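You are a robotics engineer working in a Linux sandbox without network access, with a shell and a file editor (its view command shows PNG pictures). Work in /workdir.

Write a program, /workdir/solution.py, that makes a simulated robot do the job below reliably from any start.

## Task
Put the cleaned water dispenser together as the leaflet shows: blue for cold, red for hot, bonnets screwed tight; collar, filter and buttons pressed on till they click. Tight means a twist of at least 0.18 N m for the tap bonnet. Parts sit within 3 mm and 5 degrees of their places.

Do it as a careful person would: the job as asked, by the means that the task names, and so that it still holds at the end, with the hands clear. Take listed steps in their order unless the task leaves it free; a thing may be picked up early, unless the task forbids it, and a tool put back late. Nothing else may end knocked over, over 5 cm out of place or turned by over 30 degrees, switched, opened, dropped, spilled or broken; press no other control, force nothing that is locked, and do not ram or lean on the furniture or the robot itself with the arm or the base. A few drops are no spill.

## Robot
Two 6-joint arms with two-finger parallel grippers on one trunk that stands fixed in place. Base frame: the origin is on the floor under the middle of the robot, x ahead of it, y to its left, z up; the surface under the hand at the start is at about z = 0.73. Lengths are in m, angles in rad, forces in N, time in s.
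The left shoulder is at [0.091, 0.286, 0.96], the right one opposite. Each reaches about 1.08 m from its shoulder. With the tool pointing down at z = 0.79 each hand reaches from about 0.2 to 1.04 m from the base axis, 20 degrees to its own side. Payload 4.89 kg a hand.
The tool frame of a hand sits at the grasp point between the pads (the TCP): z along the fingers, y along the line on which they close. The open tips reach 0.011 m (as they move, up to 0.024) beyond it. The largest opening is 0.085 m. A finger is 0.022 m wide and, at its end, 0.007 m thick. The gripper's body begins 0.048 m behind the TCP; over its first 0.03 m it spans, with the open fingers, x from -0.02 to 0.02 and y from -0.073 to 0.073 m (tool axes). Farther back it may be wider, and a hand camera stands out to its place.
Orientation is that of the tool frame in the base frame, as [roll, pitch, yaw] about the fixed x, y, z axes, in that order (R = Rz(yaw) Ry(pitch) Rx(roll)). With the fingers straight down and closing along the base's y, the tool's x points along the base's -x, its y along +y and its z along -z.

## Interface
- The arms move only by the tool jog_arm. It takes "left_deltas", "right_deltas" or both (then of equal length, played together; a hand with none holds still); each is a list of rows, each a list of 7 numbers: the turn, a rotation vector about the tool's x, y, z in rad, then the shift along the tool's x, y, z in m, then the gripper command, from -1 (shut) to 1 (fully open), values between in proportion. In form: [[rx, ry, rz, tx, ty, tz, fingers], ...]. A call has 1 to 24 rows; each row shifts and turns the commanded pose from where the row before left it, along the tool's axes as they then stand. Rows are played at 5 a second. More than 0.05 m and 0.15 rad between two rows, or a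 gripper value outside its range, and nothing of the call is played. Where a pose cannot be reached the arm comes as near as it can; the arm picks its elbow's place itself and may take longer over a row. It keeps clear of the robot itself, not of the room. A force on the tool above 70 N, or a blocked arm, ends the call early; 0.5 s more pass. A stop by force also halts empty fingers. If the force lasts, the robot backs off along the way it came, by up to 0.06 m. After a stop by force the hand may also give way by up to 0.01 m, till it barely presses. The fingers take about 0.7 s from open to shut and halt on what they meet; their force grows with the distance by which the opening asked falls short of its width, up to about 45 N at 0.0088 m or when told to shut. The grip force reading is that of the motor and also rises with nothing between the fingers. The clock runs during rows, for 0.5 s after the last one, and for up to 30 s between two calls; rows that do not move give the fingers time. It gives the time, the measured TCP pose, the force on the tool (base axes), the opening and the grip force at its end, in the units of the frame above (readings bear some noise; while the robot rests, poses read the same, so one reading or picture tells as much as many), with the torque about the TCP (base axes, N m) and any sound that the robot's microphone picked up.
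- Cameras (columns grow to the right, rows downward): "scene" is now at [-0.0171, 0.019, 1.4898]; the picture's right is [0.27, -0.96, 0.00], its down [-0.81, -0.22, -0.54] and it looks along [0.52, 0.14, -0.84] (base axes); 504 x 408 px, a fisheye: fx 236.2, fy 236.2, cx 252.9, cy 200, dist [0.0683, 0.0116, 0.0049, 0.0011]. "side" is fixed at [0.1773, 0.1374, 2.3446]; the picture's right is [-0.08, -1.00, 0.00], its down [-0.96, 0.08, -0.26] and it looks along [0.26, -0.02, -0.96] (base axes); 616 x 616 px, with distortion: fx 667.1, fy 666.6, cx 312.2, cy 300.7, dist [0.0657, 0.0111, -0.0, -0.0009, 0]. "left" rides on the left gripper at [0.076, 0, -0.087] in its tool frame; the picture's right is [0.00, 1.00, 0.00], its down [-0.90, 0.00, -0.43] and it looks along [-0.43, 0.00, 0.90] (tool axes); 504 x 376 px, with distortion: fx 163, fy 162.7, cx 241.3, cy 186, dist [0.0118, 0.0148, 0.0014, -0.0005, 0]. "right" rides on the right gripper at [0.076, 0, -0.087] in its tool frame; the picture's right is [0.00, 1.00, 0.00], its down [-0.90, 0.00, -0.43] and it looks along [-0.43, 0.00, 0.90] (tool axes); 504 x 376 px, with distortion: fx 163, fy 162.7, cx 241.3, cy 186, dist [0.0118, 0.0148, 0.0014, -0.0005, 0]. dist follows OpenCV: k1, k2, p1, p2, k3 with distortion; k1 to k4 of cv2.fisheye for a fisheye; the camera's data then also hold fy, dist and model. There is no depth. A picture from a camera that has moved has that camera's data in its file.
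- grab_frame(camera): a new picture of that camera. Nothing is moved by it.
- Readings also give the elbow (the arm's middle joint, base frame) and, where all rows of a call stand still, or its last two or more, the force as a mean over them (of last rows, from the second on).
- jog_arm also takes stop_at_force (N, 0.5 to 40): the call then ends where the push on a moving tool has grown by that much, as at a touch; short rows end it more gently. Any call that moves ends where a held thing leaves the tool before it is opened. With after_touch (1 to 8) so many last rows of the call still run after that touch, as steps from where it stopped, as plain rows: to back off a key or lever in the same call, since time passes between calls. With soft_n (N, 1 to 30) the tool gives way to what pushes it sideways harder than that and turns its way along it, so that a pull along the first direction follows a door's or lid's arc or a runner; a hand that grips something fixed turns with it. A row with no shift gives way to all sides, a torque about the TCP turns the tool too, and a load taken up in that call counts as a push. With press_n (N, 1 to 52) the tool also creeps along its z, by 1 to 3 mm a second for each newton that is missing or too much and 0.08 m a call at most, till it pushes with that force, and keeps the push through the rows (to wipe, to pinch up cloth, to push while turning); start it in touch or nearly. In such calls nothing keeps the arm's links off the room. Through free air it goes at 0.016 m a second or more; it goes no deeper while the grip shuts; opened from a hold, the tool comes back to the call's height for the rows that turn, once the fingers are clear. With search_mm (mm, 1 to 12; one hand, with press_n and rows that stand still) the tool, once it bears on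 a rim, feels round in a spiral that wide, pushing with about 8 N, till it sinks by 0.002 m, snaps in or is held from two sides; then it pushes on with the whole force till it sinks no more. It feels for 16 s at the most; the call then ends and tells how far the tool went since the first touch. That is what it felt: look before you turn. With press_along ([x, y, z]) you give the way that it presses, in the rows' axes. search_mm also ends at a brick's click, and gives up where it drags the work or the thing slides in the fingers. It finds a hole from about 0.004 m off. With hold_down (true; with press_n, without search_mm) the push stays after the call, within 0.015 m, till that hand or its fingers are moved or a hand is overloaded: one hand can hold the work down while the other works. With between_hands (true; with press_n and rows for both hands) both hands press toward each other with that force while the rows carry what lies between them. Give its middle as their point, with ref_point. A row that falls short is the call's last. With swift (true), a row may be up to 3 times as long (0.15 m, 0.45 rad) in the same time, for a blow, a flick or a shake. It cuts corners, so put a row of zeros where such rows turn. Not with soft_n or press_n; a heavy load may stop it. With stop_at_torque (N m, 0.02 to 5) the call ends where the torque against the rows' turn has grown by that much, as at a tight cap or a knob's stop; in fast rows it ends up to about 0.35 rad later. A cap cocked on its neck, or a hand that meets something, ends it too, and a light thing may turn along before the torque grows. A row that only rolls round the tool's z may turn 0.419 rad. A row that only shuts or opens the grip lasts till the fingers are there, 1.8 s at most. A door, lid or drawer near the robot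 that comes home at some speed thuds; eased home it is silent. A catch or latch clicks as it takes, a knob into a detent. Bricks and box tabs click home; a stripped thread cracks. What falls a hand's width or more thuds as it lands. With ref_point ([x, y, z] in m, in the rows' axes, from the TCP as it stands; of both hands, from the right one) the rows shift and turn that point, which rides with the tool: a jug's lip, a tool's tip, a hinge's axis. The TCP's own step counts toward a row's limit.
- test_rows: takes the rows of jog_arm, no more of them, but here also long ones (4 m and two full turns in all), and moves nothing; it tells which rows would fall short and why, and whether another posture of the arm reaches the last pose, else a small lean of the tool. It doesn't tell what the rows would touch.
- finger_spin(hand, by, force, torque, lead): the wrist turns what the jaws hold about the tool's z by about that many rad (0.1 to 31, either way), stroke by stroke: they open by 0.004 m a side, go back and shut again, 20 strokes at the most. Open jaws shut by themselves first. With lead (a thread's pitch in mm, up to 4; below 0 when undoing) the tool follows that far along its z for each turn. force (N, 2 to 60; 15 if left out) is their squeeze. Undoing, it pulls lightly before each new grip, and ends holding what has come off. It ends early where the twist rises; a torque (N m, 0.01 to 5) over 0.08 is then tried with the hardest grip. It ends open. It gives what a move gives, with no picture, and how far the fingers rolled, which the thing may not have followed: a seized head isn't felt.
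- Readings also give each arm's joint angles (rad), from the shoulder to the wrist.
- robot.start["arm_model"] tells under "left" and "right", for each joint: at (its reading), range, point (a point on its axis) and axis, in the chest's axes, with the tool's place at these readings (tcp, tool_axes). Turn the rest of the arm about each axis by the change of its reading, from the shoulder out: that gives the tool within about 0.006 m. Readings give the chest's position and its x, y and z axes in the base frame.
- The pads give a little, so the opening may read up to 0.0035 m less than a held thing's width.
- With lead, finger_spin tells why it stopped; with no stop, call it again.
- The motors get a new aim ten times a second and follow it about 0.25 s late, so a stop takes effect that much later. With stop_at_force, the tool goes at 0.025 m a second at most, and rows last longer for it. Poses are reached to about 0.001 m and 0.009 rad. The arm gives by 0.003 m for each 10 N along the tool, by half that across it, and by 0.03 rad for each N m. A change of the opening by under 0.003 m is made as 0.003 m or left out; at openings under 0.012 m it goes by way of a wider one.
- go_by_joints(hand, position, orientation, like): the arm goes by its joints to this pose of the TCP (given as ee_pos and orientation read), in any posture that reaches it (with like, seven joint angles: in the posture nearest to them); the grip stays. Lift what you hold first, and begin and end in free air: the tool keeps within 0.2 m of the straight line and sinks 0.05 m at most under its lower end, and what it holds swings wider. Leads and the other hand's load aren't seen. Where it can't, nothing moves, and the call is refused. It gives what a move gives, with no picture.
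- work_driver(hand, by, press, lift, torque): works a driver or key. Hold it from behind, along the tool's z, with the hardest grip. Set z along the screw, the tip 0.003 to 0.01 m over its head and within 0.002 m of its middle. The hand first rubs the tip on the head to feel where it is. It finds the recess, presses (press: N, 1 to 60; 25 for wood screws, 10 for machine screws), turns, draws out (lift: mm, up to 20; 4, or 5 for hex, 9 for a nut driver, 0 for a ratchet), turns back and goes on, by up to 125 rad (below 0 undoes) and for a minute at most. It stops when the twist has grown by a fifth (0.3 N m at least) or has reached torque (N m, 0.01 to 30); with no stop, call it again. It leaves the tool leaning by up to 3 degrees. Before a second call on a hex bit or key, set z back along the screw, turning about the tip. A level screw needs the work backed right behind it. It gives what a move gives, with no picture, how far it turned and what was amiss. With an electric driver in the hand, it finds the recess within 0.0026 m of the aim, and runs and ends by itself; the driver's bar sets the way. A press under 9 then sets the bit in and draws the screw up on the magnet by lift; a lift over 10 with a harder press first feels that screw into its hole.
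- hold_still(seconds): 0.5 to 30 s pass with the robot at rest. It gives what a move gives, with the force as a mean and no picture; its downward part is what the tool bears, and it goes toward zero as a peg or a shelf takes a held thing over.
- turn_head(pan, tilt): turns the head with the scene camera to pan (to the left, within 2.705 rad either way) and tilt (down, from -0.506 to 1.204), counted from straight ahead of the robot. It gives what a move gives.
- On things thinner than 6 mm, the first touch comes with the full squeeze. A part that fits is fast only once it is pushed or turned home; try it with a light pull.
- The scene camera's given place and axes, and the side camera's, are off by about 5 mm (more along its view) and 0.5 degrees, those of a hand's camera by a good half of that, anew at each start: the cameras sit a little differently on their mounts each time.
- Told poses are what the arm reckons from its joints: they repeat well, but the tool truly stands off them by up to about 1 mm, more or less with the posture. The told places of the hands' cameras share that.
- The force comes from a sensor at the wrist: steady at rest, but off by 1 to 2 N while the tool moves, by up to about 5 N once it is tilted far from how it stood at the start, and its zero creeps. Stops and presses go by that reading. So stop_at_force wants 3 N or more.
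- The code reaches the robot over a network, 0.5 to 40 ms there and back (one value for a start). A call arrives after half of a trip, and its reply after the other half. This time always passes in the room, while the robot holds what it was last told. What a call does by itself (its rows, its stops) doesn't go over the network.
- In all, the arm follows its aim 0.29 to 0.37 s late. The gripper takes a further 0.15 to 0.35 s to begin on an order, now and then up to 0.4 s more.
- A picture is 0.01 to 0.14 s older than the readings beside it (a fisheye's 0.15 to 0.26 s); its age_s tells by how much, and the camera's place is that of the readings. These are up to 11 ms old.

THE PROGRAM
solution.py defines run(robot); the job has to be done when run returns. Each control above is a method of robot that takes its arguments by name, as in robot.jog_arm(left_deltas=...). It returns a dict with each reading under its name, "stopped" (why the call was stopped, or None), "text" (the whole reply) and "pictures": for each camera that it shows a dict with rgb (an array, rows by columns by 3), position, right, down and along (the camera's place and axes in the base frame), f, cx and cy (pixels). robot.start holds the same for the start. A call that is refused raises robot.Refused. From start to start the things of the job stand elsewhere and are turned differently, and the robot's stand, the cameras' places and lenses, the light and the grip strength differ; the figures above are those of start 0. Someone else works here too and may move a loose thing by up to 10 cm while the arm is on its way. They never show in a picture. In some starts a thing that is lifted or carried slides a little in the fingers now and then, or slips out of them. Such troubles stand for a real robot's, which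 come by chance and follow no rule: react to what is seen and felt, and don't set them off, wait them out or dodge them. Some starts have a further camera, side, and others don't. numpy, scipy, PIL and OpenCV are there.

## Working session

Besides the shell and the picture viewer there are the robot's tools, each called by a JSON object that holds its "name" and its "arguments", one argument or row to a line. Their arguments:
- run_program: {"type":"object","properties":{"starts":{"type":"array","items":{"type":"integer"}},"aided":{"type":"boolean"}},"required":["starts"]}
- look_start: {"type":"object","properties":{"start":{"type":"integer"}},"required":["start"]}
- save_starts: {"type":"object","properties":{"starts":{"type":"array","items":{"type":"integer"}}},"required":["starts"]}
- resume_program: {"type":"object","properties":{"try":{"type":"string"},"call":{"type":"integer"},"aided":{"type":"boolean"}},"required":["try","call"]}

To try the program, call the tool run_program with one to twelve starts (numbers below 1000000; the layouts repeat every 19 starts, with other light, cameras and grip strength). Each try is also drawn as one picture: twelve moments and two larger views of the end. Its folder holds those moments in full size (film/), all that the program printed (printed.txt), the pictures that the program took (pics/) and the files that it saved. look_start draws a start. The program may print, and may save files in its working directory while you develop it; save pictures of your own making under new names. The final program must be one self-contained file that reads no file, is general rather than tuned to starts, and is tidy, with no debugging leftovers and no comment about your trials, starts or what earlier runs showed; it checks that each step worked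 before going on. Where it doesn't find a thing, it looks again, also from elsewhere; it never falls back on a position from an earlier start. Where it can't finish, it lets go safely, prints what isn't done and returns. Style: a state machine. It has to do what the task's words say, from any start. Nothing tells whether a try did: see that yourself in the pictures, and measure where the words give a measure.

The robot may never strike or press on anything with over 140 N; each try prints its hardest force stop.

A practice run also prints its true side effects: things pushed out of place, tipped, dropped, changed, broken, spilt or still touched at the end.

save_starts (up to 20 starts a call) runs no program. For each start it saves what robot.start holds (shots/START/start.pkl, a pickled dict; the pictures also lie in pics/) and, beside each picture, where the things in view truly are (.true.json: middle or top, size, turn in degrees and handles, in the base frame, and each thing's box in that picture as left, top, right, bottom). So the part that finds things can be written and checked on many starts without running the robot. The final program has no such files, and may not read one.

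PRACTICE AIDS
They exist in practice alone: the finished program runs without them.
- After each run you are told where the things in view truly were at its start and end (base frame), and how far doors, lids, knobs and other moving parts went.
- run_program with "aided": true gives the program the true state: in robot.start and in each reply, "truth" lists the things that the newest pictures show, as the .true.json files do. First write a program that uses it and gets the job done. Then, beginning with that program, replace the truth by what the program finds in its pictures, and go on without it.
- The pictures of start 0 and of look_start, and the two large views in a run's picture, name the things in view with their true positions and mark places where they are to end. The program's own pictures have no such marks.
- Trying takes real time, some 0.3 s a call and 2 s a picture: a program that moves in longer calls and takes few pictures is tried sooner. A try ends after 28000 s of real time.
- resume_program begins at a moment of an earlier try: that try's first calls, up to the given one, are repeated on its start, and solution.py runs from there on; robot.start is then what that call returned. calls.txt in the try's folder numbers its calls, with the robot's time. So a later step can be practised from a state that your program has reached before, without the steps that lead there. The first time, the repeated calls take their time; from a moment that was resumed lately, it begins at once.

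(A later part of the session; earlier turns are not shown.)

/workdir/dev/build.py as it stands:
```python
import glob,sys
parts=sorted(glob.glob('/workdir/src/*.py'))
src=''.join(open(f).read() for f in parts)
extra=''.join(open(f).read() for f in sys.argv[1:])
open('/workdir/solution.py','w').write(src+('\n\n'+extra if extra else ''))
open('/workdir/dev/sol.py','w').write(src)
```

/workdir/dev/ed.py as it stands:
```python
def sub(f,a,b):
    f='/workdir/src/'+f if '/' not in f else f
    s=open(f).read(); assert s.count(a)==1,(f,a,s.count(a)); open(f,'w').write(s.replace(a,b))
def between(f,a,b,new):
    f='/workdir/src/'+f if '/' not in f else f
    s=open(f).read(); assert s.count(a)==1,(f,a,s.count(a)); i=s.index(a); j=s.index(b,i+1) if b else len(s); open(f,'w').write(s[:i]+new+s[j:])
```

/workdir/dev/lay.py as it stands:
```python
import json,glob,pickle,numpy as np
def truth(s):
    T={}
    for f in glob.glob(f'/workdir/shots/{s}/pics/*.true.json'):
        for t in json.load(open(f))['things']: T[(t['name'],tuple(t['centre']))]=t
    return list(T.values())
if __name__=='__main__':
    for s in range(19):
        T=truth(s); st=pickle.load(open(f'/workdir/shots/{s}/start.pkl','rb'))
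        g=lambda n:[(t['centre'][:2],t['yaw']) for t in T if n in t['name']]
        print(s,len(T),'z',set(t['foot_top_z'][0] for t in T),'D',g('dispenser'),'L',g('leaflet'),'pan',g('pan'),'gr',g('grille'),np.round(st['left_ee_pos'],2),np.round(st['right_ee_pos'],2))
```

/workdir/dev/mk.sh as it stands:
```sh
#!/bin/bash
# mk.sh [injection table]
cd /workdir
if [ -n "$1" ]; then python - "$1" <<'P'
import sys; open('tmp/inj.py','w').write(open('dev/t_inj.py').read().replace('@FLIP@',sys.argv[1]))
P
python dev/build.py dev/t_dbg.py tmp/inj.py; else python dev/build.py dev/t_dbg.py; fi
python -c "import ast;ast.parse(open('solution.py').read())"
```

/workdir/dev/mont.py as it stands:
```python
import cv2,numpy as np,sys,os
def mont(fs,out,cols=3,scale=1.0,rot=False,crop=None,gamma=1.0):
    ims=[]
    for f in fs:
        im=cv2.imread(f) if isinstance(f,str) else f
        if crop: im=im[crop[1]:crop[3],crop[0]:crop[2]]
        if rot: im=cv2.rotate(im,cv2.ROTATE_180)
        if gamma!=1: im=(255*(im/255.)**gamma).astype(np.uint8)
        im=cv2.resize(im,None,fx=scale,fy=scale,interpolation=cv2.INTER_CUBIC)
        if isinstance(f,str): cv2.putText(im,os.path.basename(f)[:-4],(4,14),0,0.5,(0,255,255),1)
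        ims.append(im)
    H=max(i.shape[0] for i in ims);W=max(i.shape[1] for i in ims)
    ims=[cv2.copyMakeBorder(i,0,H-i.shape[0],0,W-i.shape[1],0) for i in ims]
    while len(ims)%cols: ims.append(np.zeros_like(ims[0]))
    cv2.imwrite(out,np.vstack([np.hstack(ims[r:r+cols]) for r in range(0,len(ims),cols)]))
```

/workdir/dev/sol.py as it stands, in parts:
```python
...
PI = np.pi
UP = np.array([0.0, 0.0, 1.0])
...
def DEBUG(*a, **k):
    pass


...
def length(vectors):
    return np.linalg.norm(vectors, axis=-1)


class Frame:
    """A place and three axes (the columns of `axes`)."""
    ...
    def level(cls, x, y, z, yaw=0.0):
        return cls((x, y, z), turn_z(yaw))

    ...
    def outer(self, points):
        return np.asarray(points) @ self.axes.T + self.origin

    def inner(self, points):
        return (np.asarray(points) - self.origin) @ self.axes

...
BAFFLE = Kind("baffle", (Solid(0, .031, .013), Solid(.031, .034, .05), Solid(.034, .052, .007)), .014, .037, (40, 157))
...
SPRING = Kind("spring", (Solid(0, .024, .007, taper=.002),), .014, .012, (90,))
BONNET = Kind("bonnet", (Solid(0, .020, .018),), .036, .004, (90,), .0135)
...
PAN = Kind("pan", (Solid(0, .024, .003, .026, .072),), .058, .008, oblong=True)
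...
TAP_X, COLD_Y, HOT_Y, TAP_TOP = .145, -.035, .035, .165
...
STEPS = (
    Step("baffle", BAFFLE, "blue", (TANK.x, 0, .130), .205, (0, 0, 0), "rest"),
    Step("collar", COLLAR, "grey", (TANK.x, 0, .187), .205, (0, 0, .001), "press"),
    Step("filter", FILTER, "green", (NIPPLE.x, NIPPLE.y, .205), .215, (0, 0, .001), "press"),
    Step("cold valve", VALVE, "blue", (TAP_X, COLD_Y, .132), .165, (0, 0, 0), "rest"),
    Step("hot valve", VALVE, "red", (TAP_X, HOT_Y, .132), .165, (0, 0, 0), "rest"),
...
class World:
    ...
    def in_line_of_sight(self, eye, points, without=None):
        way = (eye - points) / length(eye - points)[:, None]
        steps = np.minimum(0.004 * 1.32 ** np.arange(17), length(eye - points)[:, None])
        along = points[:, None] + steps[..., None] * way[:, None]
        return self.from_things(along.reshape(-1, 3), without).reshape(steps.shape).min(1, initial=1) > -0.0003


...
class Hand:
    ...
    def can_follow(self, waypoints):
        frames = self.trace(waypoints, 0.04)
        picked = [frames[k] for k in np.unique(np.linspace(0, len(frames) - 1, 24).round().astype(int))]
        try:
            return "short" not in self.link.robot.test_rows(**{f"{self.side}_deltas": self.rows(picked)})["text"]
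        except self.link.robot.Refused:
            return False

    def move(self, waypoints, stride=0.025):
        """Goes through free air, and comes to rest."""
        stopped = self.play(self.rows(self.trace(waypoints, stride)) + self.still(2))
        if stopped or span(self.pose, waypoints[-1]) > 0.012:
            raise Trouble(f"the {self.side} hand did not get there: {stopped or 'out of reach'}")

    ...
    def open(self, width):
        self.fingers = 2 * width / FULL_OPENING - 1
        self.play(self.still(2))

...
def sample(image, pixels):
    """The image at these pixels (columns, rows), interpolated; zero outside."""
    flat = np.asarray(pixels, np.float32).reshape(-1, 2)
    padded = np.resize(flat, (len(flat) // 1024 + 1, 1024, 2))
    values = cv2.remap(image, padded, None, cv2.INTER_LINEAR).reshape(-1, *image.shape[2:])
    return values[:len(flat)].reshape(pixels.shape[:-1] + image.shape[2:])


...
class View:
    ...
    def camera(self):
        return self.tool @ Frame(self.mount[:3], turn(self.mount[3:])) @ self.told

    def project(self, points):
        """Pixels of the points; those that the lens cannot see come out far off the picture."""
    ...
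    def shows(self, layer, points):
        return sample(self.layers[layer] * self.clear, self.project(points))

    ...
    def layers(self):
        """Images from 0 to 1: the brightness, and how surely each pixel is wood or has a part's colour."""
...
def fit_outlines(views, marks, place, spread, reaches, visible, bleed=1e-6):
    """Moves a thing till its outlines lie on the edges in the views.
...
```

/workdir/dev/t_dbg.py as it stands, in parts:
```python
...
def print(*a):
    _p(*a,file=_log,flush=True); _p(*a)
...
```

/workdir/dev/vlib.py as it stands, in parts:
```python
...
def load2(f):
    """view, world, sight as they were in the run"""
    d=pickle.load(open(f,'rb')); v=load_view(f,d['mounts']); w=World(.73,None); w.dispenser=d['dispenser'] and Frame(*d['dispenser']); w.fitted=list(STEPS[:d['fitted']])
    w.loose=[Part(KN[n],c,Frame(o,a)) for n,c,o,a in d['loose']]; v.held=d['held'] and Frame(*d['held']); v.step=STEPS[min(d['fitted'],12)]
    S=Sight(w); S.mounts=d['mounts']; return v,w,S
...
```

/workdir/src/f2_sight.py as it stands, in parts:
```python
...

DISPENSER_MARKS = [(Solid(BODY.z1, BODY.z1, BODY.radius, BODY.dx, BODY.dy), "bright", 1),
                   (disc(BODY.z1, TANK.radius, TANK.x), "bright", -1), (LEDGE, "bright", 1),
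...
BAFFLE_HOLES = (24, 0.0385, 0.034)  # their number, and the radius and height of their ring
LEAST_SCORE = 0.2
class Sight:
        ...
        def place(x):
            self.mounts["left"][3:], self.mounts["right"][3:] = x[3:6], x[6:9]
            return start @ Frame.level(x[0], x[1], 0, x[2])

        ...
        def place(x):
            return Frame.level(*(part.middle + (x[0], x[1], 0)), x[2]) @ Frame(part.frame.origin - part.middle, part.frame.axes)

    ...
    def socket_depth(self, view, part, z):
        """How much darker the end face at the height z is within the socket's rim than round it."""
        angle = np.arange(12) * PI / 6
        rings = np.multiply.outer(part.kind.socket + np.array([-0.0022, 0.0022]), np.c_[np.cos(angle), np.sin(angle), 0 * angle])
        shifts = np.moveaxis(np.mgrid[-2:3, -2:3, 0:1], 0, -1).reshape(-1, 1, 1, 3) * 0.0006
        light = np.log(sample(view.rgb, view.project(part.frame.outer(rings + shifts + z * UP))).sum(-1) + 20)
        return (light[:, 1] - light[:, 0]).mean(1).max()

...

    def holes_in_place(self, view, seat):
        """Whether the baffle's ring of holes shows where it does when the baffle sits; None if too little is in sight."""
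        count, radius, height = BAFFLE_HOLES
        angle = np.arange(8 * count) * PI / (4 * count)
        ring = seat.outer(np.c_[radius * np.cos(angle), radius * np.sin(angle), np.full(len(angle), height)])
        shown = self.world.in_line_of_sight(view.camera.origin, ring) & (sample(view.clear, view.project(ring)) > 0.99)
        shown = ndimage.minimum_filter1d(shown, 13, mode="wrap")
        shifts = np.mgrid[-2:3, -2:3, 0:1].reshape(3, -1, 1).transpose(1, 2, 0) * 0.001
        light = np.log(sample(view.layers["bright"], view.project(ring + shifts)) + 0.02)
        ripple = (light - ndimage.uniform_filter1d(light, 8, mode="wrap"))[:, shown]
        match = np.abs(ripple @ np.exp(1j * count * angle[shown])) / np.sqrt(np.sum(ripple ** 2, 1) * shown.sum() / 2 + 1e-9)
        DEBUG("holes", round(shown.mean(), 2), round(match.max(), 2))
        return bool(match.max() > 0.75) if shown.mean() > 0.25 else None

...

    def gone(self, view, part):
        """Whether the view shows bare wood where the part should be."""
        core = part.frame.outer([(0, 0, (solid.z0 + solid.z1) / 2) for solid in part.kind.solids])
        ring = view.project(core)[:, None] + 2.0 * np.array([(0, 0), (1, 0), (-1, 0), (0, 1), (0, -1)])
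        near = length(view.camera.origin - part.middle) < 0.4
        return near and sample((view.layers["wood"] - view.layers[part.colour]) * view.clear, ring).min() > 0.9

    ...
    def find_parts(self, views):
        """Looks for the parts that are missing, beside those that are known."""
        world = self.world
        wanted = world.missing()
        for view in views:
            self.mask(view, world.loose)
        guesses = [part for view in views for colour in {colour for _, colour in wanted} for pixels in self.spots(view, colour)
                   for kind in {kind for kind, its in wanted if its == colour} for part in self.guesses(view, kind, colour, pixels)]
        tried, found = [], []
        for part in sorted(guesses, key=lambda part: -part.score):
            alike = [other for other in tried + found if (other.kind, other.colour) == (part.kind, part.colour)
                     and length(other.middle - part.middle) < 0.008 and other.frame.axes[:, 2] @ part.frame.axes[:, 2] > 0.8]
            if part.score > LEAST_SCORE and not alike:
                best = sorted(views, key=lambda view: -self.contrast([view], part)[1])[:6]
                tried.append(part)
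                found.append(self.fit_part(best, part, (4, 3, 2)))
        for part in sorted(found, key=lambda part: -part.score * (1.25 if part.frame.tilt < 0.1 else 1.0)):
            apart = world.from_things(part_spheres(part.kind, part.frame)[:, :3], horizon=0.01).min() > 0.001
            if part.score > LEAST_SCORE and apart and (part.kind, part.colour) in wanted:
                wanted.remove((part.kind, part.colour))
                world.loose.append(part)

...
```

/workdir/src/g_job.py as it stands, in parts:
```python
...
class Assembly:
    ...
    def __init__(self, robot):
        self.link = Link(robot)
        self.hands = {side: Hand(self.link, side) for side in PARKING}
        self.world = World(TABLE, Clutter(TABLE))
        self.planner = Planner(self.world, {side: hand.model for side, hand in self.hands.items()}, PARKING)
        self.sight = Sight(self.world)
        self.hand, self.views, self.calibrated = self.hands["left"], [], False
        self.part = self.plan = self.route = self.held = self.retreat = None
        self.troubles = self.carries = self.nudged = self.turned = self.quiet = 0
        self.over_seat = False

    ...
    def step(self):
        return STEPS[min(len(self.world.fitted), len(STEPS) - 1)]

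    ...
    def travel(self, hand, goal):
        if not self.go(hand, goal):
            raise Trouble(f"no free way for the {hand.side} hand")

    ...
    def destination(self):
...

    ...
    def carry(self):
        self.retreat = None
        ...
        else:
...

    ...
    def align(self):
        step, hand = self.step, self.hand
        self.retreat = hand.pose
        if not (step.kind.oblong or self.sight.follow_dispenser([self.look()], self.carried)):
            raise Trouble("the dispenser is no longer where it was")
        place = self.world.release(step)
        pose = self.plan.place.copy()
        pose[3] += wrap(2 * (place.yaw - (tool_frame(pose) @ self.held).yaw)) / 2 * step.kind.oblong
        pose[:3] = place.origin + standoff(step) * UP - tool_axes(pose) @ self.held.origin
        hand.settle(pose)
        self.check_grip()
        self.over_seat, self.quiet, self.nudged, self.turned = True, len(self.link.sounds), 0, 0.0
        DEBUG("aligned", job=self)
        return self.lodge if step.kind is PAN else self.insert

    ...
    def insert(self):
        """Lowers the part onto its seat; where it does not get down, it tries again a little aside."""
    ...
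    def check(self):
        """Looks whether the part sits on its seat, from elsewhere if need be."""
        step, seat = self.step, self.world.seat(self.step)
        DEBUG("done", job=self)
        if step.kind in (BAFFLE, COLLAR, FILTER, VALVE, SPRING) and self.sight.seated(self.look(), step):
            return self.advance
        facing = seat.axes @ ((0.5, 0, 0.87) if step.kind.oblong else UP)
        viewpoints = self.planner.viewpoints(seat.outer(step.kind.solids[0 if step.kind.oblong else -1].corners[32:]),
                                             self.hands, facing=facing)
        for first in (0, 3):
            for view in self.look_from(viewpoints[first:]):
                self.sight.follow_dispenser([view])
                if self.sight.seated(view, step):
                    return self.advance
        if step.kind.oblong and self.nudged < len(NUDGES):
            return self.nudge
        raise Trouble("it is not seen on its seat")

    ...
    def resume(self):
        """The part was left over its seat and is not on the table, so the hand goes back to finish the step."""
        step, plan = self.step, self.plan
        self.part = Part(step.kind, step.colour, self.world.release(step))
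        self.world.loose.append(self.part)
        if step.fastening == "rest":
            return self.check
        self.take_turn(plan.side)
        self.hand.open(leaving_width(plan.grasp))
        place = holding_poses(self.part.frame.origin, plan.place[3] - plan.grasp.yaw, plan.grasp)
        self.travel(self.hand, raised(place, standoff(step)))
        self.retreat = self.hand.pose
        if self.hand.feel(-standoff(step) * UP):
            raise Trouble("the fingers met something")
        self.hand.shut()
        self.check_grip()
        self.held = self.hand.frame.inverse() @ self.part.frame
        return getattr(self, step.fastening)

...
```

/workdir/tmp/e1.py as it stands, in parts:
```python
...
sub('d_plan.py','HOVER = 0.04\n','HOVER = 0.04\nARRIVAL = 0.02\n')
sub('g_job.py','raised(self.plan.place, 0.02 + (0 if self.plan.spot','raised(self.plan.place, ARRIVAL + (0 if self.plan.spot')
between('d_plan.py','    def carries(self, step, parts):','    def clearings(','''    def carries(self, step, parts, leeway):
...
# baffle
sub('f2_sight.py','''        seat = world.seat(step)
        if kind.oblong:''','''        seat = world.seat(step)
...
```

```bash
cd /workdir/dev; export OMP_NUM_THREADS=1 OPENBLAS_NUM_THREADS=1; cat > /workdir/tmp/e3.py <<'E'
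import sys; sys.path.insert(0,'/workdir/dev')
from ed import *
between('f2_sight.py','    def holes_in_place(','    def gone(','''    def shown(self, view, points):
        return self.world.in_line_of_sight(view.camera.origin, points) & (sample(view.clear, view.project(points)) > 0.99)

    def seated(self, view, step, slack=0.0):
        """Whether the view shows the step's part on its seat; None if it does not show enough of that place."""
        seat = self.world.seat(step)
        if step.kind.oblong:
            return self.plate_in_place(view, step.kind, seat, slack)
        if step.kind in (BAFFLE, SPRING):
            return (self.holes_in_place if step.kind is BAFFLE else self.coils_in_place)(view, seat)
        points = seat.outer(np.vstack([circle(0.7 * solid.radius, solid.z1, 16) for solid in step.kind.solids]))
        points = points[self.shown(view, points)]
        DEBUG("seated", len(points), round(float(view.shows(step.colour, points).mean()), 2) if len(points) else None)
        return bool(np.quantile(view.shows(step.colour, points), 0.8) > 0.5) if len(points) >= 4 else None

    def holes_in_place(self, view, seat):
        """The baffle sits if its holes show as an even ripple along the ring where they belong."""
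        count, radius, height = BAFFLE_HOLES
        ring = seat.outer(circle(radius, height, 8 * count))
        shown = ndimage.minimum_filter1d(self.shown(view, ring), 13, mode="wrap")
        if shown.mean() < 0.25:
            return None
        shifts = np.mgrid[-2:3, -2:3, 0:1].reshape(3, -1).T[:, None] * 0.001
        light = np.log(sample(view.layers["bright"], view.project(ring + shifts)) + 0.02)
        ripple = (light - ndimage.uniform_filter1d(light, 8, mode="wrap"))[:, shown]
        match = np.abs(ripple @ np.exp(0.25j * PI * np.flatnonzero(shown))) / (length(ripple) * np.sqrt(shown.sum() / 2) + 1e-9)
        DEBUG("holes", round(shown.mean(), 2), round(match.max(), 2))
        return bool(match.max() > 0.75)

    def coils_in_place(self, view, seat):
        """A tap's mouth is dark, unless a spring shines in it."""
        height = self.world.table + TAP_TOP - seat.origin[2]
        rings = seat.outer([circle(radius, height, 24) for radius in (.005, .006, .007, .0115)])
        if self.shown(view, rings.reshape(-1, 3)).mean() < 0.6 or sample(view.clear, view.project(rings)).min() < 0.99:
            return None
        pale = sample(view.rgb.min(-1), view.project(rings))
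        DEBUG("coils", round(float(pale[:-1].mean() / np.median(pale[-1])), 2))
        return bool(pale[:-1].mean() > 0.3 * np.median(pale[-1]))

    def plate_in_place(self, view, kind, seat, slack):
        """Pan and grille sit if their whole outline shows at the height of the seat, and close to it."""
        solid = kind.solids[0]
        mark = (solid, "bright", -1) if kind is PAN else (replace(solid, z0=solid.z1), "bright", 1)
        frame, expected, share = fit_outlines([view], [mark], lambda x: seat @ Frame.level(x[0], x[1], 0, x[2]),
                                              np.array([0.001, 0.001, 0.01]), (3, 2, 1.5), self.in_sight, bleed=0.3)
        DEBUG("seated", seat.inner(frame.origin) * 1e3, expected, round(share, 2))
        near = np.all(np.abs(seat.inner(frame.origin)[:2]) < ((0.002 + slack, 0.004) if kind is PAN else 0.004))
        return bool(near and share > (0.8 if kind is PAN else 0.93)) if expected >= 40 else None

''')
sub('f2_sight.py','''DISPENSER_MARKS = [''','''def circle(radius, z, count):
    angle = np.arange(count) * 2 * PI / count
    return np.c_[radius * np.cos(angle), radius * np.sin(angle), np.full(count, z)]


DISPENSER_MARKS = [''')
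sub('f2_sight.py','''        angle = np.arange(12) * PI / 6
        rings = np.multiply.outer(part.kind.socket + np.array([-0.0022, 0.0022]), np.c_[np.cos(angle), np.sin(angle), 0 * angle])
''','''        rings = np.array([circle(part.kind.socket + beyond, z, 12) for beyond in (-0.0022, 0.0022)])
''')
sub('f2_sight.py','part.frame.outer(rings + shifts + z * UP)','part.frame.outer(rings + shifts)')
sub('f2_sight.py','''            if part.score > LEAST_SCORE and apart and''','''            if part.score > LEAST_SCORE * (2 if part.kind is BONNET else 1) and apart and''')
sub('g_job.py','if self.sight.seated(view, step):\n                    return self.advance','if self.sight.seated(view, step, slack=0.0025 * (self.nudged > 0)):\n                    return self.advance')
E
python /workdir/tmp/e3.py; python build.py; cat > /workdir/tmp/s3.py <<'E'
import sys; sys.path.insert(0,'/workdir/dev')
from vlib import *
import collections
R=collections.defaultdict(collections.Counter)
for f in sorted(glob.glob('/workdir/runs/025_*/*_check_*.pkl')):
    v,w,S=load2(f); n=len(w.fitted)
    R[STEPS[n].kind.name,'pos'][S.seated(v,STEPS[n])]+=1
    if n<12:
        w.fitted.append(STEPS[n]); R[STEPS[n+1].kind.name,'neg'][S.seated(v,STEPS[n+1])]+=1
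for k in sorted(R): print(k,dict(R[k]))
E
python /workdir/tmp/s3.py; sed -n 1,60p t_inj.py
```

```text
('baffle', 'pos') {True: 11, False: 1}
('bonnet', 'neg') {True: 12, False: 9}
('bonnet', 'pos') {True: 18}
('button', 'neg') {False: 6, True: 9, None: 1}
('button', 'pos') {True: 16}
('collar', 'neg') {False: 12}
('collar', 'pos') {True: 12}
('filter', 'neg') {False: 12}
('filter', 'pos') {True: 11, None: 3}
('grille', 'neg') {False: 36}
('grille', 'pos') {True: 8}
('pan', 'neg') {False: 8}
('pan', 'pos') {False: 28, True: 8}
('spring', 'neg') {False: 21, None: 4}
('spring', 'pos') {None: 24}
('valve', 'neg') {False: 23, None: 3}
('valve', 'pos') {True: 24}

# ---- practice only: provoke falls to exercise the recovery
_rng=np.random.default_rng(int(_time.time()*1000)%2**31); INJ=dict(done=set(),blind=False)
FLIP=[]; DROP=[]; TAB=@FLIP@
_run2=run
def run(robot):
    b=[t['centre'] for t in robot.start['truth'] if 'baffle' in t['name']]
    for xy,(f,d) in TAB.items():
        if b and length(np.array(b[0][:2])-xy)<.004: FLIP[:]=f; DROP[:]=d
    log('INJ',FLIP,DROP); _run2(robot)
_choose=Assembly.choose
def choose(self):
    lab=self.step.label
    if lab in FLIP and lab not in INJ['done']:
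        INJ['done'].add(lab); INJ['blind']=True; log('INJ flip',lab)
        for p in self.world.loose:
            if p.kind is self.step.kind and p.colour==self.step.colour: p.swap_ends()
    if INJ['blind'] and self.part and self.part.kind is self.step.kind and self.plan.spot and self.plan.spot.tilt<.1 and self.part.frame.tilt<.1:
        INJ['blind']=False; log('INJ flipped')
        for p in self.world.loose:
            if p.kind is self.step.kind and p.frame.tilt>3: p.swap_ends(); p.frame.origin[0]+=0
    return _choose(self)
Assembly.choose=choose
_ff=Sight.find_foot
def find_foot(self,view,part):
    if not INJ['blind']: _ff(self,view,part)
Sight.find_foot=find_foot
_carry=Assembly.carry
def carry(self):
    lab=self.step.label
    if lab in DROP and lab not in INJ['done']:
        INJ['done'].add(lab); h=self.hand; p=h.pose; p[4]+=_rng.choice([-1,1])*_rng.uniform(.1,.6)*(abs(p[4])<.5); p[2]+=_rng.uniform(0,.04)
        self.go(h,p); log('INJ drop',lab,'from',round(self.carried.frame.origin[2]-.73,3)); w=h.width; h.open(min(w+.012,.085)); h.play(h.still(5)); h.shut(); raise Slip('dropped on purpose')
    return _carry(self)
Assembly.carry=carry
```

```bash
cd /workdir/dev; export OMP_NUM_THREADS=1 OPENBLAS_NUM_THREADS=1; cat > /workdir/tmp/s4.py <<'E'
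import sys; sys.path.insert(0,'/workdir/dev')
from vlib import *
for f in sorted(glob.glob('/workdir/runs/025_*/*_check_spring.pkl')):
    v,w,S=load2(f); seat=w.seat(v.step)
    rings = seat.outer([circle(radius, .019, 24) for radius in (.005, .006, .007, .0115)])
    print(f[18:40],w.in_line_of_sight(v.camera.origin,rings.reshape(-1,3)).reshape(4,-1).mean(1),(sample(v.clear,v.project(rings))>.99).mean(1))
E
python /workdir/tmp/s4.py
```

```text
start114/060_check_spr [0.   0.38 0.54 0.88] [1. 1. 1. 1.]
start114/067_check_spr [0.   0.38 0.54 0.88] [1. 1. 1. 1.]
start118/061_check_spr [0.   0.   0.58 1.  ] [1.   1.   1.   0.96]
start118/076_check_spr [0.   0.29 0.58 1.  ] [1.   1.   1.   0.96]
start122/180_check_spr [0.   0.38 0.54 0.88] [1. 1. 1. 1.]
start122/181_check_spr [0. 0. 1. 1.] [1. 1. 1. 1.]
start123/081_check_spr [0.   0.38 0.54 0.88] [1. 1. 1. 1.]
start123/088_check_spr [0.29 0.46 0.58 0.92] [1. 1. 1. 1.]
start127/060_check_spr [0.   0.   0.58 1.  ] [1. 1. 1. 1.]
start127/070_check_spr [0.   0.29 0.58 1.  ] [1. 1. 1. 1.]
start134/132_check_spr [0.04 0.38 0.54 0.88] [1. 1. 1. 1.]
start134/139_check_spr [0.04 0.38 0.54 0.88] [1. 1. 1. 1.]
start135/074_check_spr [0.   0.38 0.54 0.88] [1. 1. 1. 1.]
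start135/081_check_spr [0.   0.38 0.54 0.88] [1. 1. 1. 1.]
start136/090_check_spr [0.   0.29 0.58 1.  ] [1.   1.   1.   0.96]
start136/097_check_spr [0.   0.29 0.54 1.  ] [1.   1.   1.   0.92]
start140/079_check_spr [0.   0.38 0.54 0.88] [1. 1. 1. 1.]
start140/107_check_spr [0.   0.38 0.54 0.88] [1. 1. 1. 1.]
start143/060_check_spr [0.   0.38 0.54 0.88] [1. 1. 1. 1.]
start143/080_check_spr [0.   0.38 0.58 0.92] [1. 1. 1. 1.]
start147/128_check_spr [0.29 0.46 0.58 0.88] [1. 1. 1. 1.]
start147/167_check_spr [0.   0.38 0.54 0.88] [1. 1. 1. 1.]
start148/111_check_spr [0.   0.38 0.54 0.88] [1. 1. 1. 1.]
start148/118_check_spr [0.   0.38 0.54 0.88] [1. 1. 1. 1.]
```

```bash
cd /workdir/dev; export OMP_NUM_THREADS=1 OPENBLAS_NUM_THREADS=1; cat > /workdir/tmp/e4.py <<'E'
import sys; sys.path.insert(0,'/workdir/dev')
from ed import *
sub('f2_sight.py','if self.shown(view, rings.reshape(-1, 3)).mean() < 0.6 or sample(view.clear, view.project(rings)).min() < 0.99:','if self.shown(view, rings[-1]).mean() < 0.75:')
sub('g_job.py','''    def carry(self):
        self.retreat = None
        if self.hand.can_follow(self.route):
            self.hand.move(self.route)
        else:
            self.travel(self.hand, self.destination())
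        return self.set_down if self.plan.spot else self.align
''','''    def carry(self):
        self.retreat, self.bound_for_seat = None, not self.plan.spot
        self.quiet, self.nudged, self.turned = len(self.link.sounds), 0, 0.0
        if self.hand.can_follow(self.route):
            self.hand.move(self.route)
        else:
            self.travel(self.hand, self.destination())
        return self.set_down if self.plan.spot else self.align
''')
sub('g_job.py','''        self.over_seat, self.quiet, self.nudged, self.turned = True, len(self.link.sounds), 0, 0.0
''','')
s=open('/workdir/src/g_job.py').read().replace('self.over_seat','self.bound_for_seat'); open('/workdir/src/g_job.py','w').write(s)
sub('g_job.py','The part was left over its seat and is not on the table, so the hand goes back to finish the step.','The part was on its way to its seat and is not on the table, so the step goes on at the seat.')
E
python /workdir/tmp/e4.py; python build.py; python /workdir/tmp/s3.py | grep spring; grep -n "bound_for_seat" ../src/g_job.py
```

```text
('spring', 'neg') {False: 21, None: 4}
('spring', 'pos') {True: 24}
49:        self.bound_for_seat = False
162:        if self.bound_for_seat and (step.kind, step.colour) in self.world.missing():
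166:        self.bound_for_seat = False
228:        self.retreat, self.bound_for_seat = None, not self.plan.spot
448:        self.troubles, self.carries, self.bound_for_seat = 0, 0, False
```

```bash
cd /workdir; dev/mk.sh; cp -r src bak/src_v6; python -c "
import re;s=open('solution.py').read();print(len(s.splitlines()))"
```

```text
2053
```

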